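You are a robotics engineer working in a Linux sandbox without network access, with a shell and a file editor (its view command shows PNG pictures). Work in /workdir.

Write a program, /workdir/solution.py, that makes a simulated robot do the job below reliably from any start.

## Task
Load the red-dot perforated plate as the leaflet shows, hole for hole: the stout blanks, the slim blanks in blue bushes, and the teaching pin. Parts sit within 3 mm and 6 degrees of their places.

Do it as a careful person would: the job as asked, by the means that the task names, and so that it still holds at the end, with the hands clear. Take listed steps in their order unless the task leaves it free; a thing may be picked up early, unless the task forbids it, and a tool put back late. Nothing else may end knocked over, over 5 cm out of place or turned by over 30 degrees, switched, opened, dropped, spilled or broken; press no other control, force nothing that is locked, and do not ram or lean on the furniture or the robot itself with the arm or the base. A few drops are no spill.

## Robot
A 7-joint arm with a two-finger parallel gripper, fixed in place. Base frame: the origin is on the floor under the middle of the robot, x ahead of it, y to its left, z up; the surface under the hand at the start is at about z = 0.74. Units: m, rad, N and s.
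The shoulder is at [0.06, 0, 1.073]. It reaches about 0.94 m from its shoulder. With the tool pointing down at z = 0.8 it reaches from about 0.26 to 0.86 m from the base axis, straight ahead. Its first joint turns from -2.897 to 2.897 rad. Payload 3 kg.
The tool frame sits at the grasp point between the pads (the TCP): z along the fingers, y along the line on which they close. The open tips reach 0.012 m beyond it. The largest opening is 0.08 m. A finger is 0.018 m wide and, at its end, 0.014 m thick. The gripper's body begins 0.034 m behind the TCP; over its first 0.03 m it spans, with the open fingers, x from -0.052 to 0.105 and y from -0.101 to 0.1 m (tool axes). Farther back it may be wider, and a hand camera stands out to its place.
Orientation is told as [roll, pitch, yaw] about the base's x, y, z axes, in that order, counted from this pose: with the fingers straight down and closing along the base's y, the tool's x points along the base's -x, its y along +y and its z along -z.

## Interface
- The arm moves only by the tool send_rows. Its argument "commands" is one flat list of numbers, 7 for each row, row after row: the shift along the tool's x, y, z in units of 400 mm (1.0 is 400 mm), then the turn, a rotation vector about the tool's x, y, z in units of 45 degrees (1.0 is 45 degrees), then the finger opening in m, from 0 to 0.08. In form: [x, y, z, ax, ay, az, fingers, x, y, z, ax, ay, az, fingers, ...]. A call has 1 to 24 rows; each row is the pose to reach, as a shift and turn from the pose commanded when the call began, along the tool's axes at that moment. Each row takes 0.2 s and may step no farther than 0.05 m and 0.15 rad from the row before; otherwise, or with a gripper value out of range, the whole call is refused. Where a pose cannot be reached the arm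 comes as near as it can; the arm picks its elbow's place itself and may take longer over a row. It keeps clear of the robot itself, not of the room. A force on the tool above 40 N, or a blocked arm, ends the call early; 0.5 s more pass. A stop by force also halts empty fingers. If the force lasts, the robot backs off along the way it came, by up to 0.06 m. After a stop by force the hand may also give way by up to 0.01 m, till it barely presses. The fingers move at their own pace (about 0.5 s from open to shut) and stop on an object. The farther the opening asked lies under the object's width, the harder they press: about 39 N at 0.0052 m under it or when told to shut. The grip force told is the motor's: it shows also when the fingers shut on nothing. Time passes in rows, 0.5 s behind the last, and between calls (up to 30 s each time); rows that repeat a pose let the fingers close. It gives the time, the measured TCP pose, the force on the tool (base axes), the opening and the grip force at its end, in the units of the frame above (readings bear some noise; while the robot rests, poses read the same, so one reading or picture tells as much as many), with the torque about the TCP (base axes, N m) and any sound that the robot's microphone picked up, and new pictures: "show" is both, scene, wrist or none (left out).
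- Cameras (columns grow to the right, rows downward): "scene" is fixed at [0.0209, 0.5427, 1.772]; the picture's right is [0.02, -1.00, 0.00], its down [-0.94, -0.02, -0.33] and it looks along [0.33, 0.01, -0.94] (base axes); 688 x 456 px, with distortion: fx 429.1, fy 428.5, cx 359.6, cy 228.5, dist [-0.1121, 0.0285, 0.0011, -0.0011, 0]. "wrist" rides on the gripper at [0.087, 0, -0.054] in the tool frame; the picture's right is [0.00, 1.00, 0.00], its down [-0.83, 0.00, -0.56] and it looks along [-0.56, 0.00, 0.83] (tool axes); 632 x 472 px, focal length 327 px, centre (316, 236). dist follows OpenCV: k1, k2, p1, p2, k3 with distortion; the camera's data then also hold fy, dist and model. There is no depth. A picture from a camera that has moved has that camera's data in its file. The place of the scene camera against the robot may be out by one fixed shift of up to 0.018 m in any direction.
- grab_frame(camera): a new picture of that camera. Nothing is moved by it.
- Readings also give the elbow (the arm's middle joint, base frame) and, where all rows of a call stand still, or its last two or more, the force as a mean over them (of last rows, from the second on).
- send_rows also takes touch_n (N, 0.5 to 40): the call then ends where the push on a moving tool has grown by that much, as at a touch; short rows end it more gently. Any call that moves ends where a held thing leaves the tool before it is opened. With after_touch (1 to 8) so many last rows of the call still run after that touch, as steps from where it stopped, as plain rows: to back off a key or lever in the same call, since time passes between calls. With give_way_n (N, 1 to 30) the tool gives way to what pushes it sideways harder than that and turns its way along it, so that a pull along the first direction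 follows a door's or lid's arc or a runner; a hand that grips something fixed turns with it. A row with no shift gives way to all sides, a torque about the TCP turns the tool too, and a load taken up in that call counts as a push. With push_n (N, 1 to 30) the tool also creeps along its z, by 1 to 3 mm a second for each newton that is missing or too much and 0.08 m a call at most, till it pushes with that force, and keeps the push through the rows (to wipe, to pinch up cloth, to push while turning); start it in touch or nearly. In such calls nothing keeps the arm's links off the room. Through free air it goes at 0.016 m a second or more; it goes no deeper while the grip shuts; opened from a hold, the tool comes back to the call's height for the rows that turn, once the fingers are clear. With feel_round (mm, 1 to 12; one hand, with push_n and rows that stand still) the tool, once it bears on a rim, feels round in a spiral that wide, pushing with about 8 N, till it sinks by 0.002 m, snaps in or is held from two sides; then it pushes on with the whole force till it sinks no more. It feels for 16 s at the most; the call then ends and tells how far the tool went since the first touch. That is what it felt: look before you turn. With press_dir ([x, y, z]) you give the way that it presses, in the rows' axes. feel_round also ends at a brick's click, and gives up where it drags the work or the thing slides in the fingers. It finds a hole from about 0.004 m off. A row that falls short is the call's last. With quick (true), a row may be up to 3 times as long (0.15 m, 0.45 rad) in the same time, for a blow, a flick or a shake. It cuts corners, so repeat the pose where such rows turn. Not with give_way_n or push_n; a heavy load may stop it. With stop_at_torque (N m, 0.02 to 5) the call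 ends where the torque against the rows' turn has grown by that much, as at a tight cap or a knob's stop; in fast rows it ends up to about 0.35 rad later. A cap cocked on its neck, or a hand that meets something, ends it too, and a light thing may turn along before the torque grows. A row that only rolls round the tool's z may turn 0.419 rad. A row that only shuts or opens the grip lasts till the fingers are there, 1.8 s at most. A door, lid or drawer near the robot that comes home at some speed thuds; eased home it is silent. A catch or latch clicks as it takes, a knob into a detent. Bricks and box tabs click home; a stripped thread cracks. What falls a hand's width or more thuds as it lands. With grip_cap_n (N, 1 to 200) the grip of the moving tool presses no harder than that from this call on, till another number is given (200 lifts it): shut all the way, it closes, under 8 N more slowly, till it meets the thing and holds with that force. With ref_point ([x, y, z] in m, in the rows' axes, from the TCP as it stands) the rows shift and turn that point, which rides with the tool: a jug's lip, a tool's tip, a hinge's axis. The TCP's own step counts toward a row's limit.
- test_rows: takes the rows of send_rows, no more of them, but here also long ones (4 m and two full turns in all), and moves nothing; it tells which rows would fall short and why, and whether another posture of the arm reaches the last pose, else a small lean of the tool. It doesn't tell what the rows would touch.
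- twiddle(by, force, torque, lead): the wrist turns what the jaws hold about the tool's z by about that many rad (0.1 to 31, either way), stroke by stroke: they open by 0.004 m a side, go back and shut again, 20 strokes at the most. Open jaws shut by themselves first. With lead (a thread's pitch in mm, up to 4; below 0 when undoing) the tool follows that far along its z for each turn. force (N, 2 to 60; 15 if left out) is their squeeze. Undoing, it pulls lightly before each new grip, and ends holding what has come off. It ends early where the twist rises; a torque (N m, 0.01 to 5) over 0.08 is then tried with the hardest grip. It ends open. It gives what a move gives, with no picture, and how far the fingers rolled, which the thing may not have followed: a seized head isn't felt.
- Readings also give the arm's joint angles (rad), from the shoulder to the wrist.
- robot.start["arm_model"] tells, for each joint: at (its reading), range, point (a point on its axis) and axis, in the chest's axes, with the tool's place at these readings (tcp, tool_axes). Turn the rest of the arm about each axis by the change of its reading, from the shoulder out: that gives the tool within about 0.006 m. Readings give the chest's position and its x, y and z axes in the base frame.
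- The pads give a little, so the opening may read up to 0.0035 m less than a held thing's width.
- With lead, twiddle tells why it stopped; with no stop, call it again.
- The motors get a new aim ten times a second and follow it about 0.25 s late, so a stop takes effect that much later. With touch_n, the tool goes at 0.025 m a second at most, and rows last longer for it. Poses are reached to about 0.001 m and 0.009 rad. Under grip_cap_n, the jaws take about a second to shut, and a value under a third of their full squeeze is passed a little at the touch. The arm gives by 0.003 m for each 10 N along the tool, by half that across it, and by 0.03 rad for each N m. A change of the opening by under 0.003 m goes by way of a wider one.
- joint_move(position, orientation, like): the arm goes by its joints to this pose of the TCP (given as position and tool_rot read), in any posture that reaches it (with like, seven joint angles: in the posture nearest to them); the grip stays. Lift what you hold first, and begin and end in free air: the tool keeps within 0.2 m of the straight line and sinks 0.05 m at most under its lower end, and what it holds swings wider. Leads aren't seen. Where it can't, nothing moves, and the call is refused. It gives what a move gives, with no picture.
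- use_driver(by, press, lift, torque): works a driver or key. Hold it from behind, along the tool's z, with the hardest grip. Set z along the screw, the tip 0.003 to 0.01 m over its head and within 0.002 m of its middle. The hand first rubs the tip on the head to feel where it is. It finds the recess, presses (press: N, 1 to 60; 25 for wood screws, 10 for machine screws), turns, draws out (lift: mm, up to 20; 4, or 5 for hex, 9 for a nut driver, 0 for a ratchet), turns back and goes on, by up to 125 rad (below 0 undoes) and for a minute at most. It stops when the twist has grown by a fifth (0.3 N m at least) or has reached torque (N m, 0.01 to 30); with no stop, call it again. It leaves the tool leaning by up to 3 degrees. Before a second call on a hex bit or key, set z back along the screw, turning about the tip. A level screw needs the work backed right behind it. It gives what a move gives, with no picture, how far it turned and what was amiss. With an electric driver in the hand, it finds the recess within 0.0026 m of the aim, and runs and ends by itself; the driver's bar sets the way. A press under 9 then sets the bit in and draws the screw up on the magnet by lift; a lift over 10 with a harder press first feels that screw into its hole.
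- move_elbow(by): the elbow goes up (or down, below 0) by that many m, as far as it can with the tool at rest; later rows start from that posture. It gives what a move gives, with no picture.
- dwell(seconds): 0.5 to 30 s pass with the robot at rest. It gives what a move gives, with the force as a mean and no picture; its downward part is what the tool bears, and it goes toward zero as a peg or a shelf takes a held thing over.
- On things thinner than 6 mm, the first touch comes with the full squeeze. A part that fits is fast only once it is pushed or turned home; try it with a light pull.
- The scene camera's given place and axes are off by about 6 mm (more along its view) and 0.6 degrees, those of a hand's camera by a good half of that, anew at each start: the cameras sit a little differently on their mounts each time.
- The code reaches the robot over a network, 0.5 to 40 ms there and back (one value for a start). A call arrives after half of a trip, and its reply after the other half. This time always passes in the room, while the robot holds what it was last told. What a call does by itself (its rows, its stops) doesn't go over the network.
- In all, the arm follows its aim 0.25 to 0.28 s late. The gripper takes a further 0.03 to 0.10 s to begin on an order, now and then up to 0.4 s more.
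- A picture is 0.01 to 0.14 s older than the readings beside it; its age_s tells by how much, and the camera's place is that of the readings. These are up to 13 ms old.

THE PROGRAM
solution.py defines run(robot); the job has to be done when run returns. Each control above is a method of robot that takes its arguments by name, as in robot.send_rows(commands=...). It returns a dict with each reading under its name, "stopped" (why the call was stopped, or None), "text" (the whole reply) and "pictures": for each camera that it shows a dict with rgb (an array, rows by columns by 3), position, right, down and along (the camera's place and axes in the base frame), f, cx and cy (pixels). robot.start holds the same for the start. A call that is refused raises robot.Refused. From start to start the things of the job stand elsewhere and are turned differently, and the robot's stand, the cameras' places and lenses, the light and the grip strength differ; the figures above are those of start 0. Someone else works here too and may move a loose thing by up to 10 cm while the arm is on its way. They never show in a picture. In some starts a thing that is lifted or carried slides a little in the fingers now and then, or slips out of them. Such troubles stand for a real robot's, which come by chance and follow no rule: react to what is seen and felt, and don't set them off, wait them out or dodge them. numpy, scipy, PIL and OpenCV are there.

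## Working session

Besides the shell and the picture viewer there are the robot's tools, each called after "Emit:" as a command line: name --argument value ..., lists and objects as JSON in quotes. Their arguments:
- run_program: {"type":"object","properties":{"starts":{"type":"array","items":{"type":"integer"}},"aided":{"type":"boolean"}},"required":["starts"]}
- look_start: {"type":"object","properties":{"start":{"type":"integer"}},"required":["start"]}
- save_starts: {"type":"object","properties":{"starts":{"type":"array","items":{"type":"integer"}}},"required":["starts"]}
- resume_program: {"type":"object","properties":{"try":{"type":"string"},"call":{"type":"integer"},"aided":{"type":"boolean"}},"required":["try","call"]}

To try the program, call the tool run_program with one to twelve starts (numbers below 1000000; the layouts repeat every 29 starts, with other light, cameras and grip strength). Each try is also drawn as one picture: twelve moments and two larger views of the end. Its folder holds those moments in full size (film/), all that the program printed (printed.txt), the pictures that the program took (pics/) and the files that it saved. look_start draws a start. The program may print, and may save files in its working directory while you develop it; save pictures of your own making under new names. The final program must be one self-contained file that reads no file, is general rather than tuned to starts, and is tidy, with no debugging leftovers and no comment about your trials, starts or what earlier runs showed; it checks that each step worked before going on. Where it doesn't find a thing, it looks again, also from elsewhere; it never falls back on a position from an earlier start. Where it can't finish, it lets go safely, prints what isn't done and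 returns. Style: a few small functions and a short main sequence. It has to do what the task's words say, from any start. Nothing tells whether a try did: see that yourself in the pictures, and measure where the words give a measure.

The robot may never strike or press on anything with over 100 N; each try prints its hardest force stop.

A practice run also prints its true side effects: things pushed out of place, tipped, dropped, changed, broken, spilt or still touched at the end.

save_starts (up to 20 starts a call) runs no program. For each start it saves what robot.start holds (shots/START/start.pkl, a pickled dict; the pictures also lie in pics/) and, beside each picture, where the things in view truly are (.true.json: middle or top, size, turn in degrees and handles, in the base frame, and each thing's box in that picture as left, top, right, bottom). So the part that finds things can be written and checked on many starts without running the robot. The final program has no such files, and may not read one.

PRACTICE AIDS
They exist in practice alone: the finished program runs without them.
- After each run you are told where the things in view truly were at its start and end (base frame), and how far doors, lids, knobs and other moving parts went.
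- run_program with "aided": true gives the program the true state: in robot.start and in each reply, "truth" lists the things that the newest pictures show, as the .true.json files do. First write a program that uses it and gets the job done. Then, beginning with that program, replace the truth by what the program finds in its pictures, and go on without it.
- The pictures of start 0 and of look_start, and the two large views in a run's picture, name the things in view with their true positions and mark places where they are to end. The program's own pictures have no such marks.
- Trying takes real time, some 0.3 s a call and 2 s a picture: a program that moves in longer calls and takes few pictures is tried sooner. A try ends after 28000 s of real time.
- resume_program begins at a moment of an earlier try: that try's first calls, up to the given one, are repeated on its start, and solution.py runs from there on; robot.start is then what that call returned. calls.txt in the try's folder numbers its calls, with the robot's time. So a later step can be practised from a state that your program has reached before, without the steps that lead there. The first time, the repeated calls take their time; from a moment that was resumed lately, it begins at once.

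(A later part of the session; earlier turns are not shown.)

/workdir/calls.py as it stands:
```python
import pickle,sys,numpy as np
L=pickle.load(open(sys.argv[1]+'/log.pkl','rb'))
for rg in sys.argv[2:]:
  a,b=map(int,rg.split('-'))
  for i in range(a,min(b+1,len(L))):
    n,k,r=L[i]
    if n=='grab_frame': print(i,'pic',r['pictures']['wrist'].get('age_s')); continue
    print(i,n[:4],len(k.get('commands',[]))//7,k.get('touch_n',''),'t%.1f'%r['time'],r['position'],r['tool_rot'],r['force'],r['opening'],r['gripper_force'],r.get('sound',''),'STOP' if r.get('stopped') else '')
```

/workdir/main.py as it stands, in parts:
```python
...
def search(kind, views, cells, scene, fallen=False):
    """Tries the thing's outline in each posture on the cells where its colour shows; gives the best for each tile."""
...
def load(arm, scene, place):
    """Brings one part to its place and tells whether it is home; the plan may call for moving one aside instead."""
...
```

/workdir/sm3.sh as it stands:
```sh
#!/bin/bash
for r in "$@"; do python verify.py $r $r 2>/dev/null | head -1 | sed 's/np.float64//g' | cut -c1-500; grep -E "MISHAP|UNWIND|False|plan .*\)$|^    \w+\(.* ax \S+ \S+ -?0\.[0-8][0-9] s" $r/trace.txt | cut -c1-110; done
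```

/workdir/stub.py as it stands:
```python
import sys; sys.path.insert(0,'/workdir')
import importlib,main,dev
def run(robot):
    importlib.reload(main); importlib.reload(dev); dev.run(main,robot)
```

```bash
cd /workdir; for s in 6 8; do echo == $s; grep -E "^put|MISHAP|plan|pick held|^    bush|stop@" runs/036_start$s/trace.txt | cut -c1-200 | head -42; done
```

```text
== 6
[34 0.0s] read_plan st36 st38 st40 bu14 bu16 bu18 bu20 sl14 sl16 sl18 sl20 pi5
    bush(0.7617 -0.3179 0.7399 ax -0.00 0.00 1.00 s0.88)
    bush(0.6321 -0.0588 0.7397 ax -0.00 0.00 1.00 s0.82)
    bush(0.5835 -0.1695 0.7401 ax -0.00 0.00 1.00 s0.80)
    bush(0.5239 0.2176 0.7399 ax 0.00 -0.00 1.00 s0.79)
put 0.897 inf None None
put 0.901 inf None None
put 0.903 inf None None
    bush(0.7615 -0.3182 0.7403 ax -0.00 0.00 1.00 s0.88)
    bush(0.6320 -0.0589 0.7400 ax -0.00 0.00 1.00 s0.83)
    bush(0.5833 -0.1695 0.7404 ax -0.00 0.00 1.00 s0.81)
    bush(0.5239 0.2175 0.7399 ax 0.00 -0.00 1.00 s0.80)
[64 0.9s] plan bush(0.5239 0.2175 0.7399 ax 0.00 -0.00 1.00 s0.80) [0.0] pick [0.5239 0.2175 0.7724 0.6884 0.    ] place [0.6437 0.2043 0.794  0.8867 0.    ] seat
[74 0.3s] pick held [-0.1  -0.   31.73] 0.1 open 0.0201 grip 35.3
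[86 1.1s] plan bush(0.6320 -0.0589 0.7400 ax -0.00 0.00 1.00 s0.83) [0.0] pick [ 0.632  -0.0589  0.7725  0.5473 -0.0001] place [0.6436 0.1586 0.794  0.8153 0.    ] seat
[96 0.3s] pick held [-0.17  0.   33.08] -0.1 open 0.0197 grip 35.9
   stop@102 stopped in row 4: the force on the tool changed by as much as was asked; the commanded pos [-0.2, 0.0, 0.0]
   stop@103 stopped in row 4: it sank and bears again, or is held from two sides; the commanded pose i [-0.5, 0.3, 1.2]
[106 1.0s] plan bush(0.5833 -0.1695 0.7404 ax -0.00 0.00 1.00 s0.81) [0.0] pick [ 0.5833 -0.1695  0.7729  0.3368 -0.    ] place [0.6426 0.1112 0.794  0.8386 0.    ] seat
[119 0.3s] pick held [ 0.26 -0.   32.54] 0.0 open 0.0202 grip 34.9
[128 0.6s] plan bush(0.7615 -0.3182 0.7403 ax -0.00 0.00 1.00 s0.88) [0.1] pick [ 0.7611 -0.3182  0.7728  0.1242 -0.0873] place [ 0.6427  0.0649  0.7948  0.7613 -0.0873] seat
[141 0.3s] pick held [ 2.72 -0.   32.11] -5.2 open 0.0199 grip 35.0
== 8
[34 0.0s] read_plan st36 st38 st40 bu14 bu16 bu18 bu20 sl14 sl16 sl18 sl20 pi5
    bush(0.7924 -0.0386 0.7402 ax -0.00 0.00 1.00 s0.90)
    bush(0.7324 -0.4572 0.7402 ax -0.00 0.00 1.00 s0.87)
    bush(0.5189 -0.1404 0.7400 ax -0.00 0.00 1.00 s0.83)
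    bush(0.4967 -0.1896 0.7399 ax -0.00 0.00 1.00 s0.82)
put 0.897 6.846834691909197 [ 0.5065 -0.1957  0.7712 -0.5595  0.6981] [ 0.8739 -0.3486  0.7715  2.7454  0.6981]
[47 0.3s] pick held [-10.59   0.    31.09] 40.1 open 0.0189 grip 25.9
put 0.901 6.786903845846153 [ 0.5253 -0.1514  0.771  -1.0469  0.7853] [ 0.8295 -0.4439  0.7712  2.5254  0.7854]
[67 0.2s] pick held [-12.45  -0.    30.4 ] 45.1 open 0.0195 grip 26.4
   stop@73 stopped in row 6: the force on the tool changed by as much as was asked; the commanded pos [-0.3, -0.1, 0.2]
put 0.903 46.03391433638545 [ 0.786  -0.0275  0.7713  2.0974  0.7855] [0.8812 0.344  0.7712 3.4454 0.7854]
[89 0.3s] pick held [-12.93   0.    31.05] 45.1 open 0.0196 grip 25.9
   stop@93 stopped in row 3: the force on the tool changed by as much as was asked; the commanded pos [-0.7, 0.4, -0.3]
   stop@94 stopped in row 2: the force on the tool changed by as much as was asked; the commanded pos [-1.0, 0.4, -0.1]
    bush(0.8892 -0.3571 0.7400 ax -0.00 0.00 1.00 s0.88)
    bush(0.7322 -0.4570 0.7400 ax -0.00 0.00 1.00 s0.86)
    bush(0.8406 -0.4503 0.7402 ax -0.00 0.00 1.00 s0.84)
    bush(0.8744 0.3926 0.7481 ax -0.22 0.97 0.13 s0.83)
[128 2.9s] plan bush(0.7322 -0.4570 0.7400 ax -0.00 0.00 1.00 s0.86) [18.2, 0.8] pick [ 0.7305 -0.4569  0.7722 -0.0471 -0.3491] place [ 0.6417  0.0535  0.7961  0.6432 -0.3491] seat
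[143 0.3s] pick held [ 8.91  0.   30.26] -19.9 open 0.0202 grip 26.1
[152 4.8s] plan bush(0.8406 -0.4503 0.7402 ax -0.00 0.00 1.00 s0.84) [18.3, 13.9, inf] pick [ 0.8302 -0.4429  0.7712  2.5268  0.7854] place [ 0.5017 -0.2552  0.771   0.1109  0.7854] bush(0.4890 -0.256
[163] MISHAP the hand met something on its way to the bush
    bush(0.8890 -0.3575 0.7399 ax -0.00 0.00 1.00 s0.88)
    bush(0.8407 -0.4507 0.7400 ax -0.00 0.00 1.00 s0.86)
    bush(0.8760 0.3932 0.7477 ax -0.31 0.94 0.17 s0.84)
[194 5.4s] plan bush(0.8890 -0.3575 0.7399 ax -0.00 0.00 1.00 s0.88) [18.3, 17.9, inf] pick [ 0.8773 -0.3525  0.771   2.7429  0.7854] place [ 0.5015 -0.2551  0.771   0.1109  0.7854] bush(0.4889 -0.256
[203] MISHAP the hand met something on its way to the bush
    bush(0.8891 -0.3575 0.7404 ax -0.00 0.00 1.00 s0.87)
    bush(0.8406 -0.4505 0.7405 ax -0.00 0.00 1.00 s0.84)
    bush(0.8750 0.3925 0.7487 ax -0.24 0.96 0.13 s0.78)
[234 4.9s] plan bush(0.8406 -0.4505 0.7405 ax -0.00 0.00 1.00 s0.84) [18.7, 18.0, inf] pick [ 0.8302 -0.4432  0.7716  2.5265  0.7854] place [ 0.5015 -0.2551  0.7714  0.111   0.7854] bush(0.4888 -0.256
[247 0.3s] pick held [-12.84   0.    31.45] 45.0 open 0.0187 grip 26.2
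   stop@253 stopped in row 5: the force on the tool changed by as much as was asked; the commanded pos [-0.6, 0.4, 0.4]
    bush(0.8888 -0.3576 0.7400 ax -0.00 0.00 1.00 s0.86)
    bush(0.8762 0.3931 0.7476 ax -0.30 0.94 0.15 s0.82)
    bush(0.4889 -0.2565 0.7404 ax -0.00 -0.00 1.00 s0.81)
[305 1.8s] plan bush(0.4889 -0.2565 0.7404 ax -0.00 -0.00 1.00 s0.81) [0.0] pick [ 0.4889 -0.2565  0.7729  0.0109 -0.    ] place [0.6431 0.0085 0.7939 0.7646 0.    ] seat
[316 0.3s] pick held [-0.58 -0.   32.4 ] 0.2 open 0.019 grip 25.8
   stop@324 stopped in row 3: the force on the tool changed by as much as was asked; the commanded pos [-0.7, 0.1, 0.5]
   stop@325 stopped in row 4: it sank and bears again, or is held from two sides; the commanded pose i [-0.5, 0.5, 0.5]
[328 4.5s] plan bush(0.8888 -0.3576 0.7400 ax -0.00 0.00 1.00 s0.86) [18.9, inf] pick [ 0.8771 -0.3526  0.771   2.7427  0.7854] place [0.4686 0.3038 0.7712 1.2742 0.7854] bush(0.4649 0.2916 0.7401 ax 
   stop@342 stopped in row 7: the held thing left the tool; the commanded pose is now the measured one [1.0, -0.7, 0.5]
```

```bash
cd /workdir; python calls.py runs/036_start8 157-163 198-203 243-247 338-343| cut -c1-130; python - <<'E'
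import pickle
L=pickle.load(open('/workdir/runs/036_start8/log.pkl','rb'))
for i in (163,203): print(L[i][2]['text'][:60].replace('\n',' | '),L[i][2]['joint angles'],L[i][2]['stopped'],[l for l in L[i][2]['text'].split('\n') if ':' not in l or 'short' in l])
E
grep -E "^put|MISHAP|plan|pick held|^    bush|stop@" runs/036_start8/trace.txt | cut -c1-200 | sed -n 43,56p
```

```text
157 send 6 8 t343.3 [0.8324, -0.4444, 0.8118] [0.002, 0.789, 2.531] [-0.4, 0.1, 0.4] 0.0285 0.1  
158 pic 0.099
159 send 3  t344.6 [0.8303, -0.4436, 0.8116] [0.002, 0.789, 2.531] [0.0, 0.1, -0.1] 0.0285 0.0  
160 send 10 5 t347.1 [0.8294, -0.4425, 0.7758] [0.002, 0.789, 2.531] [-1.0, -0.1, -1.1] 0.0285 0.0  
161 send 3  t348.2 [0.8296, -0.4427, 0.7726] [-0.003, 0.78, 2.527] [0.6, 0.2, 2.3] 0.0285 0.0  
162 send 3  t349.4 [0.8298, -0.4425, 0.7722] [-0.005, 0.777, 2.527] [0.2, 0.5, 4.6] 0.0285 0.1  
163 send 3  t350.5 [0.8309, -0.4436, 0.7717] [-0.002, 0.773, 2.522] [0.5, -0.4, 5.3] 0.0285 0.1  
198 pic 0.08
199 send 6 8 t441.2 [0.8779, -0.3537, 0.812] [-0.003, 0.787, 2.742] [0.4, -0.9, -1.2] 0.0285 0.2  
200 pic 0.082
201 send 3  t442.4 [0.8778, -0.3524, 0.8116] [-0.003, 0.787, 2.742] [0.0, 0.3, 0.1] 0.0285 0.0  
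202 send 10 5 t445.0 [0.8794, -0.3528, 0.7865] [-0.005, 0.801, 2.738] [0.5, 0.5, -0.4] 0.0285 0.0  
203 send 4  t446.3 [0.874, -0.3522, 0.7668] [0.012, 0.764, 2.75] [-0.7, 0.3, 5.4] 0.0285 0.3  
243 send 10 5 t542.9 [0.8299, -0.4424, 0.7752] [-0.005, 0.785, 2.527] [0.2, -0.2, -0.7] 0.0285 0.0  
244 send 3  t544.0 [0.8303, -0.4437, 0.7731] [-0.007, 0.785, 2.525] [0.2, -0.6, 0.4] 0.0285 0.1  
245 send 3  t545.1 [0.83, -0.4424, 0.7724] [-0.005, 0.785, 2.527] [-0.6, -1.0, 0.1] 0.0285 0.0  
246 send 5  t546.9 [0.83, -0.4424, 0.7723] [-0.005, 0.785, 2.527] [-0.6, -0.2, -0.5] 0.0187 25.5  
247 send 7  t548.8 [0.83, -0.4412, 0.8077] [-0.007, 0.785, 2.525] [0.5, 0.5, 0.6] 0.0187 26.2  
338 send 4  t726.0 [0.8764, -0.352, 0.7635] [-0.005, 0.787, 2.735] [-0.2, 0.4, 0.0] 0.0292 0.1  
339 send 4  t727.4 [0.8782, -0.3521, 0.7715] [-0.007, 0.787, 2.735] [0.3, 0.0, 0.5] 0.0292 0.1  
340 send 3  t728.5 [0.877, -0.3525, 0.7717] [-0.007, 0.787, 2.735] [0.2, 1.0, 1.1] 0.0292 0.0  
341 send 5  t730.2 [0.877, -0.3524, 0.7717] [-0.007, 0.787, 2.735] [-0.3, 0.1, 0.3] 0.0188 26.6  
342 send 7  t732.4 [0.8763, -0.3517, 0.8067] [-0.007, 0.787, 2.735] [1.0, -0.7, 0.5] 0.0001 20.6  STOP
343 send 5  t734.0 [0.8763, -0.3517, 0.8068] [-0.007, 0.787, 2.735] [0.1, 0.2, -0.6] 0.0082 0.1  
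time: 350.5 | position: [0.8309, -0.4436, 0.7717] | tool_rot: [- [-0.592, 1.513, 0.12, 0.651, -0.499, 0.227, -2.712] None []
time: 446.3 | position: [0.874, -0.3522, 0.7668] | tool_rot: [0. [-0.522, 1.527, 0.232, 0.66, -0.471, 0.215, -2.927] None ['the forearm leant on something, up to 28 N']
[342] MISHAP the bush is not in the fingers
    bush(0.8866 -0.3576 0.7395 ax -0.00 0.00 1.00 s0.89)
    bush(0.8745 0.3926 0.7474 ax -0.24 0.96 0.13 s0.83)
[374 4.1s] plan bush(0.8866 -0.3576 0.7395 ax -0.00 0.00 1.00 s0.89) [24.3, inf] pick [ 0.8749 -0.3526  0.7705  2.7417  0.7854] place [ 0.5015 -0.2551  0.7707  0.1109  0.7854] bush(0.4889 -0.2565 0.73
[387 0.4s] pick held [-12.56   0.    30.78] 45.0 open 0.0189 grip 26.4
   stop@393 stopped in row 6: the force on the tool changed by as much as was asked; the commanded pos [0.1, -0.5, -0.2]
    bush(0.8760 0.3933 0.7474 ax -0.31 0.94 0.17 s0.83)
    bush(0.4896 -0.2559 0.7399 ax -0.00 0.00 1.00 s0.78)
[425 1.9s] plan bush(0.4896 -0.2559 0.7399 ax -0.00 0.00 1.00 s0.78) [0.0] pick [ 0.4896 -0.2559  0.7724  0.1127 -0.    ] place [ 0.6432 -0.0835  0.7934  0.4077  0.    ] seat
[444 0.4s] pick held [-0.06  0.   32.09] -0.1 open 0.0191 grip 25.4
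[452] MISHAP no bush is in sight and within reach
    bush(0.8757 0.3934 0.7478 ax -0.31 0.94 0.17 s0.80)
[482] MISHAP no bush is in sight and within reach
    bush(0.8763 0.3935 0.7478 ax -0.31 0.94 0.16 s0.83)
```

```bash
cd /workdir; cat > leant.py <<'E'
import pickle,sys,re,collections
for d in sys.argv[1:]:
    try: L=pickle.load(open(d+'/log.pkl','rb'))
    except Exception: continue
    out=[]
    for i,(n,k,r) in enumerate(L):
        for l in r.get('text','').split('\n'):
            if re.search('leant|struck|brush|thud|crack|bump',l): out.append((i,l[:70]))
    if out: print(d,out[:6])
E
python leant.py runs/02[3-5]_start* runs/03[0-6]_start*
```

```text
runs/025_start0 [(64, 'heard: thud'), (157, 'heard: thud'), (247, 'heard: thud')]
runs/025_start1 [(70, 'heard: thud, thud')]
runs/025_start11 [(151, 'heard: thud'), (524, 'heard: thud')]
runs/033_start60 [(175, 'heard: thud')]
runs/034_start88 [(213, 'the forearm leant on something, up to 5 N')]
runs/035_start92 [(1, 'heard: thud')]
runs/036_start8 [(52, 'the forearm leant on something, up to 5 N'), (53, 'the forearm leant on something, up to 34 N'), (54, 'the forearm leant on something, up to 35 N'), (55, 'the forearm leant on something, up to 33 N'), (92, 'the forearm leant on something, up to 20 N'), (93, 'the forearm leant on something, up to 43 N')]
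```

```bash
cd /workdir; cp stub.py solution.py; cp main.py tmp/main_v6d.py; awk 'length>120{print NR": "$0}' main.py
```

```text
(no output)
```

Emit:
run_program --starts '[99,100,101,103,104,105,107,109]' --aided true

```text
start 99: the program ran to its end; ended at 792 s after 428 calls; force stops 0; side effects: none; picture: runs/037_start99/film.png
truly, at the start (base frame, m): stout carbide blank middle [0.651, 0.297, 0.796], turned 57.0 degrees; stout carbide blank middle [0.627, 0.26, 0.796], turned 57.0 degrees; stout carbide blank middle [0.604, 0.223, 0.796], turned 57.0 degrees; teaching pin middle [0.626, 0.148, 0.781], turned -109.0 degrees; reducing bush middle [0.534, -0.289, 0.756], turned 79.0 degrees; slim carbide blank middle [0.682, -0.214, 0.786], turned 90.0 degrees; reducing bush middle [0.835, -0.24, 0.756], turned -38.0 degrees; slim carbide blank middle [0.682, -0.258, 0.786], turned 90.0 degrees; reducing bush middle [0.492, -0.33, 0.756], turned 23.0 degrees; slim carbide blank middle [0.682, -0.302, 0.786], turned 90.0 degrees; reducing bush middle [0.75, -0.338, 0.756], turned -33.0 degrees; slim carbide blank middle [0.682, -0.346, 0.786], turned 90.0 degrees; red-dot perforated plate middle [0.655, -0.015, 0.767], turned -90.0 degrees
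truly, at the end (base frame, m): stout carbide blank middle [0.713, 0.032, 0.805], turned 34.0 degrees; stout carbide blank middle [0.713, -0.014, 0.805], turned 43.0 degrees; stout carbide blank middle [0.714, -0.061, 0.805], turned 30.0 degrees; teaching pin middle [0.597, -0.06, 0.796], turned -137.0 degrees; reducing bush middle [0.643, 0.055, 0.775], turned 56.0 degrees; slim carbide blank middle [0.643, 0.055, 0.795], turned 75.0 degrees; reducing bush middle [0.643, -0.084, 0.775], turned 16.0 degrees; slim carbide blank middle [0.642, 0.009, 0.795], turned 45.0 degrees; reducing bush middle [0.644, -0.038, 0.775], turned 46.0 degrees; reducing bush middle [0.642, 0.009, 0.775], turned 158.0 degrees; slim carbide blank middle [0.643, -0.084, 0.795], turned 117.0 degrees; narrow blank holder middle [0.639, 0.279, 0.755], turned -123.0 degrees
Looking again: the fingers did not close on the bush.
The plate is loaded.

start 100: the program ran to its end; ended at 548 s after 316 calls; force stops 0; side effects: none; picture: runs/037_start100/film.png
truly, at the start (base frame, m): stout carbide blank middle [0.195, 0.653, 0.796], turned 98.0 degrees; stout carbide blank middle [0.201, 0.61, 0.796], turned 98.0 degrees; stout carbide blank middle [0.207, 0.566, 0.796], turned 98.0 degrees; teaching pin middle [0.333, 0.654, 0.781], turned 23.0 degrees; reducing bush middle [0.358, 0.471, 0.756], turned 103.0 degrees; slim carbide blank middle [0.714, 0.452, 0.786], turned 138.0 degrees; reducing bush middle [0.626, 0.551, 0.756], turned 11.0 degrees; slim carbide blank middle [0.746, 0.422, 0.786], turned 138.0 degrees; reducing bush middle [0.405, 0.348, 0.756], turned -101.0 degrees; slim carbide blank middle [0.779, 0.393, 0.786], turned 138.0 degrees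; reducing bush middle [0.602, 0.416, 0.756], turned 11.0 degrees; slim carbide blank middle [0.812, 0.363, 0.786], turned 138.0 degrees; red-dot perforated plate middle [0.474, 0.523, 0.767], turned -45.0 degrees; wide blank holder middle [0.745, 0.387, 0.755], turned -42.0 degrees
truly, at the end (base frame, m): stout carbide blank middle [0.482, 0.597, 0.805], turned 69.0 degrees; stout carbide blank middle [0.515, 0.564, 0.805], turned 78.0 degrees; stout carbide blank middle [0.548, 0.532, 0.805], turned 70.0 degrees; teaching pin middle [0.464, 0.45, 0.796], turned 3.0 degrees; reducing bush middle [0.416, 0.563, 0.775], turned 65.0 degrees; slim carbide blank middle [0.416, 0.563, 0.795], turned -170.0 degrees; reducing bush middle [0.449, 0.53, 0.775], turned -25.0 degrees; slim carbide blank middle [0.449, 0.53, 0.795], turned -171.0 degrees; reducing bush middle [0.515, 0.466, 0.775], turned -83.0 degrees; slim carbide blank middle [0.481, 0.499, 0.795], turned -161.0 degrees; reducing bush middle [0.481, 0.499, 0.775], turned 18.0 degrees; slim carbide blank middle [0.514, 0.466, 0.795], turned -174.0 degrees; narrow blank holder middle [0.198, 0.632, 0.755], turned -82.0 degrees
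The plate is loaded.

start 101: the program ran to its end; ended at 684 s after 384 calls; force stops 0; side effects: none; picture: runs/037_start101/film.png
truly, at the start (base frame, m): stout carbide blank middle [0.364, 0.774, 0.796], turned 97.0 degrees; stout carbide blank middle [0.369, 0.73, 0.796], turned 97.0 degrees; stout carbide blank middle [0.374, 0.686, 0.796], turned 97.0 degrees; teaching pin middle [0.185, 0.633, 0.781], turned -179.0 degrees; reducing bush middle [0.627, 0.152, 0.756], turned 132.0 degrees; slim carbide blank middle [0.654, 0.396, 0.786], turned 135.0 degrees; reducing bush middle [0.575, 0.254, 0.756], turned -49.0 degrees; slim carbide blank middle [0.685, 0.365, 0.786], turned 135.0 degrees; reducing bush middle [0.804, 0.458, 0.756], turned 27.0 degrees; slim carbide blank middle [0.716, 0.334, 0.786], turned 135.0 degrees; reducing bush middle [0.44, 0.29, 0.756], turned -3.0 degrees; slim carbide blank middle [0.748, 0.304, 0.786], turned 135.0 degrees; narrow blank holder middle [0.366, 0.752, 0.755], turned -83.0 degrees; red-dot perforated plate middle [0.509, 0.488, 0.767], turned -45.0 degrees
truly, at the end (base frame, m): stout carbide blank middle [0.518, 0.562, 0.805], turned 28.0 degrees; stout carbide blank middle [0.551, 0.529, 0.805], turned 89.0 degrees; stout carbide blank middle [0.583, 0.496, 0.805], turned 75.0 degrees; teaching pin middle [0.5, 0.413, 0.796], turned 140.0 degrees; reducing bush middle [0.518, 0.462, 0.775], turned 157.0 degrees; slim carbide blank middle [0.452, 0.529, 0.795], turned 121.0 degrees; reducing bush middle [0.484, 0.496, 0.775], turned -68.0 degrees; slim carbide blank middle [0.483, 0.495, 0.795], turned 109.0 degrees; reducing bush middle [0.55, 0.43, 0.775], turned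 134.0 degrees; slim carbide blank middle [0.518, 0.462, 0.795], turned 131.0 degrees; reducing bush middle [0.452, 0.529, 0.775], turned -18.0 degrees; slim carbide blank middle [0.55, 0.431, 0.795], turned 153.0 degrees; narrow blank holder middle [0.366, 0.752, 0.755], turned -83.0 degrees
Looking again: the slim is not home.
The plate is loaded.

start 103: the program ran to its end; ended at 622 s after 340 calls; force stops 0; side effects: none; picture: runs/037_start103/film.png
truly, at the start (base frame, m): stout carbide blank middle [0.671, 0.432, 0.796], turned 63.0 degrees; stout carbide blank middle [0.651, 0.393, 0.796], turned 63.0 degrees; stout carbide blank middle [0.63, 0.353, 0.796], turned 63.0 degrees; teaching pin middle [0.519, 0.208, 0.781], turned -2.0 degrees; reducing bush middle [0.524, -0.095, 0.756], turned -46.0 degrees; slim carbide blank middle [0.692, -0.083, 0.786], turned 88.0 degrees; reducing bush middle [0.465, -0.201, 0.756], turned 92.0 degrees; slim carbide blank middle [0.69, -0.127, 0.786], turned 88.0 degrees; reducing bush middle [0.761, -0.077, 0.756], turned 112.0 degrees; slim carbide blank middle [0.689, -0.171, 0.786], turned 88.0 degrees; reducing bush middle [0.756, -0.032, 0.756], turned -170.0 degrees; slim carbide blank middle [0.687, -0.215, 0.786], turned 88.0 degrees; wide blank holder middle [0.663, -0.148, 0.755], turned -92.0 degrees
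truly, at the end (base frame, m): stout carbide blank middle [0.714, 0.182, 0.805], turned 43.0 degrees; stout carbide blank middle [0.713, 0.135, 0.805], turned 35.0 degrees; stout carbide blank middle [0.713, 0.09, 0.805], turned 39.0 degrees; teaching pin middle [0.595, 0.09, 0.796], turned -22.0 degrees; reducing bush middle [0.643, 0.114, 0.775], turned -38.0 degrees; slim carbide blank middle [0.642, 0.205, 0.795], turned 75.0 degrees; reducing bush middle [0.642, 0.067, 0.775], turned 136.0 degrees; slim carbide blank middle [0.643, 0.159, 0.795], turned 58.0 degrees; reducing bush middle [0.644, 0.159, 0.775], turned 105.0 degrees; slim carbide blank middle [0.643, 0.114, 0.795], turned 85.0 degrees; reducing bush middle [0.643, 0.205, 0.775], turned -132.0 degrees; slim carbide blank middle [0.642, 0.067, 0.795], turned 119.0 degrees; narrow blank holder middle [0.661, 0.412, 0.755], turned -117.0 degrees
Looking again: the slim is not home.
The plate is loaded.

start 104: the program ran to its end; ended at 571 s after 318 calls; force stops 0; side effects: none; picture: runs/037_start104/film.png
truly, at the start (base frame, m): stout carbide blank middle [0.601, 0.37, 0.796], turned 89.0 degrees; stout carbide blank middle [0.6, 0.326, 0.796], turned 89.0 degrees; stout carbide blank middle [0.599, 0.282, 0.796], turned 89.0 degrees; teaching pin middle [0.641, 0.511, 0.781], turned 28.0 degrees; reducing bush middle [0.428, 0.023, 0.756], turned -28.0 degrees; slim carbide blank middle [0.695, -0.104, 0.786], turned 85.0 degrees; reducing bush middle [0.828, -0.225, 0.756], turned 130.0 degrees; slim carbide blank middle [0.692, -0.148, 0.786], turned 85.0 degrees; reducing bush middle [0.778, -0.161, 0.756], turned -81.0 degrees; slim carbide blank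 middle [0.688, -0.192, 0.786], turned 85.0 degrees; reducing bush middle [0.552, -0.263, 0.756], turned 22.0 degrees; slim carbide blank middle [0.685, -0.236, 0.786], turned 85.0 degrees; red-dot perforated plate middle [0.655, 0.085, 0.767], turned -90.0 degrees; wide blank holder middle [0.663, -0.168, 0.755], turned -95.0 degrees
truly, at the end (base frame, m): stout carbide blank middle [0.713, 0.132, 0.805], turned 66.0 degrees; stout carbide blank middle [0.714, 0.086, 0.805], turned 59.0 degrees; stout carbide blank middle [0.714, 0.04, 0.805], turned 59.0 degrees; teaching pin middle [0.596, 0.04, 0.796], turned -8.0 degrees; reducing bush middle [0.644, 0.154, 0.775], turned -54.0 degrees; slim carbide blank middle [0.643, 0.155, 0.795], turned 70.0 degrees; reducing bush middle [0.644, 0.062, 0.775], turned 175.0 degrees; slim carbide blank middle [0.644, 0.108, 0.795], turned 63.0 degrees; reducing bush middle [0.644, 0.108, 0.775], turned 95.0 degrees; slim carbide blank middle [0.644, 0.062, 0.795], turned 80.0 degrees; reducing bush middle [0.643, 0.016, 0.775], turned 64.0 degrees; slim carbide blank middle [0.643, 0.016, 0.795], turned 102.0 degrees; narrow blank holder middle [0.6, 0.348, 0.755], turned -91.0 degrees
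The plate is loaded.

start 105: the program ran to its end; ended at 558 s after 321 calls; force stops 0; side effects: none; picture: runs/037_start105/film.png
truly, at the start (base frame, m): stout carbide blank middle [0.201, 0.687, 0.796], turned 151.0 degrees; stout carbide blank middle [0.24, 0.666, 0.796], turned 151.0 degrees; stout carbide blank middle [0.278, 0.645, 0.796], turned 151.0 degrees; teaching pin middle [0.342, 0.829, 0.781], turned 96.0 degrees; reducing bush middle [0.6, 0.275, 0.756], turned 136.0 degrees; slim carbide blank middle [0.634, 0.472, 0.786], turned 135.0 degrees; reducing bush middle [0.5, 0.328, 0.756], turned -53.0 degrees; slim carbide blank middle [0.665, 0.441, 0.786], turned 135.0 degrees; reducing bush middle [0.662, 0.513, 0.756], turned 47.0 degrees; slim carbide blank middle [0.696, 0.41, 0.786], turned 135.0 degrees; reducing bush middle [0.606, 0.348, 0.756], turned 154.0 degrees; slim carbide blank middle [0.727, 0.379, 0.786], turned 135.0 degrees
truly, at the end (base frame, m): stout carbide blank middle [0.483, 0.669, 0.805], turned 136.0 degrees; stout carbide blank middle [0.515, 0.636, 0.805], turned 130.0 degrees; stout carbide blank middle [0.548, 0.603, 0.805], turned 125.0 degrees; teaching pin middle [0.465, 0.521, 0.796], turned 105.0 degrees; reducing bush middle [0.514, 0.538, 0.775], turned 161.0 degrees; slim carbide blank middle [0.417, 0.634, 0.795], turned 116.0 degrees; reducing bush middle [0.449, 0.602, 0.775], turned -106.0 degrees; slim carbide blank middle [0.449, 0.602, 0.795], turned 110.0 degrees; reducing bush middle [0.417, 0.634, 0.775], turned 43.0 degrees; slim carbide blank middle [0.481, 0.569, 0.795], turned 128.0 degrees; reducing bush middle [0.481, 0.57, 0.775], turned 158.0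 degrees; slim carbide blank middle [0.514, 0.538, 0.795], turned 161.0 degrees; narrow blank holder middle [0.22, 0.676, 0.755], turned -29.0 degrees
The plate is loaded.

start 107: the program ran to its end; ended at 576 s after 322 calls; force stops 0; side effects: none; picture: runs/037_start107/film.png
truly, at the start (base frame, m): stout carbide blank middle [0.663, 0.317, 0.796], turned 99.0 degrees; stout carbide blank middle [0.67, 0.273, 0.796], turned 99.0 degrees; stout carbide blank middle [0.677, 0.23, 0.796], turned 99.0 degrees; teaching pin middle [0.542, 0.282, 0.781], turned -61.0 degrees; reducing bush middle [0.783, -0.216, 0.756], turned 109.0 degrees; slim carbide blank middle [0.715, -0.199, 0.786], turned 89.0 degrees; reducing bush middle [0.622, -0.141, 0.756], turned -12.0 degrees; slim carbide blank middle [0.714, -0.242, 0.786], turned 89.0 degrees; reducing bush middle [0.5, -0.365, 0.756], turned -87.0 degrees; slim carbide blank middle [0.713, -0.286, 0.786], turned 89.0 degrees; reducing bush middle [0.486, -0.119, 0.756], turned -20.0 degrees; slim carbide blank middle [0.712, -0.33, 0.786], turned 89.0 degrees; narrow blank holder middle [0.666, 0.295, 0.755], turned -81.0 degrees
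truly, at the end (base frame, m): stout carbide blank middle [0.714, 0.081, 0.805], turned 73.0 degrees; stout carbide blank middle [0.714, 0.035, 0.805], turned 84.0 degrees; stout carbide blank middle [0.714, -0.011, 0.805], turned 72.0 degrees; teaching pin middle [0.597, -0.012, 0.796], turned -98.0 degrees; reducing bush middle [0.644, 0.011, 0.775], turned -27.0 degrees; slim carbide blank middle [0.643, 0.103, 0.795], turned 75.0 degrees; reducing bush middle [0.643, 0.103, 0.775], turned 0.0 degrees; slim carbide blank middle [0.644, 0.057, 0.795], turned 63.0 degrees; reducing bush middle [0.644, -0.035, 0.775], turned -32.0 degrees; slim carbide blank middle [0.644, 0.011, 0.795], turned 79.0 degrees; reducing bush middle [0.644, 0.057, 0.775], turned -67.0 degrees; slim carbide blank middle [0.644, -0.034, 0.795], turned 106.0 degrees; narrow blank holder middle [0.666, 0.295, 0.755], turned -81.0 degrees
The plate is loaded.

start 109: the program ran to its end; ended at 679 s after 392 calls; force stops 0; side effects: none; picture: runs/037_start109/film.png
truly, at the start (base frame, m): stout carbide blank middle [0.617, -0.216, 0.796], turned 53.0 degrees; stout carbide blank middle [0.591, -0.251, 0.796], turned 53.0 degrees; stout carbide blank middle [0.564, -0.286, 0.796], turned 53.0 degrees; teaching pin middle [0.631, -0.313, 0.781], turned 147.0 degrees; reducing bush middle [0.319, -0.611, 0.756], turned -77.0 degrees; slim carbide blank middle [0.251, -0.582, 0.786], turned 42.0 degrees; reducing bush middle [0.131, -0.733, 0.756], turned 162.0 degrees; slim carbide blank middle [0.218, -0.611, 0.786], turned 42.0 degrees; reducing bush middle [0.31, -0.377, 0.756], turned 13.0 degrees; slim carbide blank middle [0.185, -0.641, 0.786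], turned 42.0 degrees; reducing bush middle [0.314, -0.689, 0.756], turned -41.0 degrees; slim carbide blank middle [0.153, -0.67, 0.786], turned 42.0 degrees; narrow blank holder middle [0.604, -0.234, 0.755], turned -127.0 degrees; red-dot perforated plate middle [0.452, -0.474, 0.767], turned -135.0 degrees
truly, at the end (base frame, m): stout carbide blank middle [0.527, -0.483, 0.805], turned 33.0 degrees; stout carbide blank middle [0.494, -0.515, 0.805], turned 45.0 degrees; stout carbide blank middle [0.462, -0.548, 0.805], turned 23.0 degrees; teaching pin middle [0.379, -0.465, 0.796], turned 65.0 degrees; reducing bush middle [0.46, -0.449, 0.775], turned -67.0 degrees; slim carbide blank middle [0.493, -0.417, 0.795], turned 30.0 degrees; reducing bush middle [0.395, -0.515, 0.775], turned -125.0 degrees; slim carbide blank middle [0.46, -0.449, 0.795], turned 33.0 degrees; reducing bush middle [0.493, -0.417, 0.775], turned -23.0 degrees; slim carbide blank middle [0.427, -0.482, 0.795], turned 34.0 degrees; reducing bush middle [0.427, -0.482, 0.775], turned -32.0 degrees; slim carbide blank middle [0.396, -0.514, 0.795], turned 61.0 degrees; narrow blank holder middle [0.604, -0.234, 0.755], turned -127.0 degrees; box of nitrile gloves middle [0.976, -0.375, 0.773], turned -131.0 degrees
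Looking again: the pin is not in the fingers.
The plate is loaded.
```

```bash
cd /workdir; ./sm3.sh runs/037_start*; python leant.py runs/037*; for s in 101 103; do grep -B5 "MISHAP" runs/037_start$s/trace.txt | cut -c1-170; done
```

```text
runs/037_start100 OK max off 1.5 max tilt 0
runs/037_start101 OK max off 1.8 max tilt 0
[251 0.0s] is_home slim False [0.34 0.27 0.39 0.36]
[251] MISHAP the slim is not home
[281 0.1s] is_home slim False [0.26 0.2  0.23 0.25]
runs/037_start103 OK max off 1.4 max tilt 0
[261 0.0s] is_home slim False [0.5  0.46 0.64 0.65]
[261] MISHAP the slim is not home
runs/037_start104 OK max off 1.2 max tilt 0
runs/037_start105 OK max off 1.5 max tilt 0
runs/037_start107 OK max off 1.0 max tilt 0
runs/037_start109 OK max off 1.1 max tilt 0
[310] MISHAP the pin is not in the fingers
runs/037_start99 OK max off 1.5 max tilt 0
[117] MISHAP the fingers did not close on the bush
[214 2.9s] plan bush(0.9050 -0.2779 0.7398 ax -0.00 0.00 1.00 s0.88) [11.2] pick [ 0.8947 -0.2772  0.7714 -0.0
[237] UNWIND [-2.211, -0.712, 1.855, 2.016, 1.082, 1.419, 0.585]
[265 0.1s] is_home slim False [0.27 0.19 0.21 0.21]
[241 0.4s] see_held [-0.42  0.02 65.82] 0.0 slid 0.7 best [0.73 0.74]
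[241 0.0s] see_plate [0.5089 0.4874 0.7789] -45.00 holes 33
[248 0.0s] lower_in True foot-seat [-1.45 -0.16 -0.35] force [-0.1, 0.2, -1.8]
[251 0.0s] see_plate [0.509  0.4876 0.7789] -45.00 holes 28
[251 0.0s] is_home slim False [0.34 0.27 0.39 0.36]
[251] MISHAP the slim is not home
[256 0.4s] see_held [ 0.21  0.12 68.95] 0.1 slid 3.0 best [0.62 0.7 ]
[256 0.0s] see_plate [0.6546 0.1363 0.7796] -90.32 holes 25
[258 0.0s] lower_in True foot-seat [-0.05  0.17  0.48] force [-0.6, 0.1, -0.9]
[261 0.0s] see_plate [0.6544 0.1363 0.7796] -90.35 holes 22
[261 0.0s] is_home slim False [0.5  0.46 0.64 0.65]
[261] MISHAP the slim is not home
```

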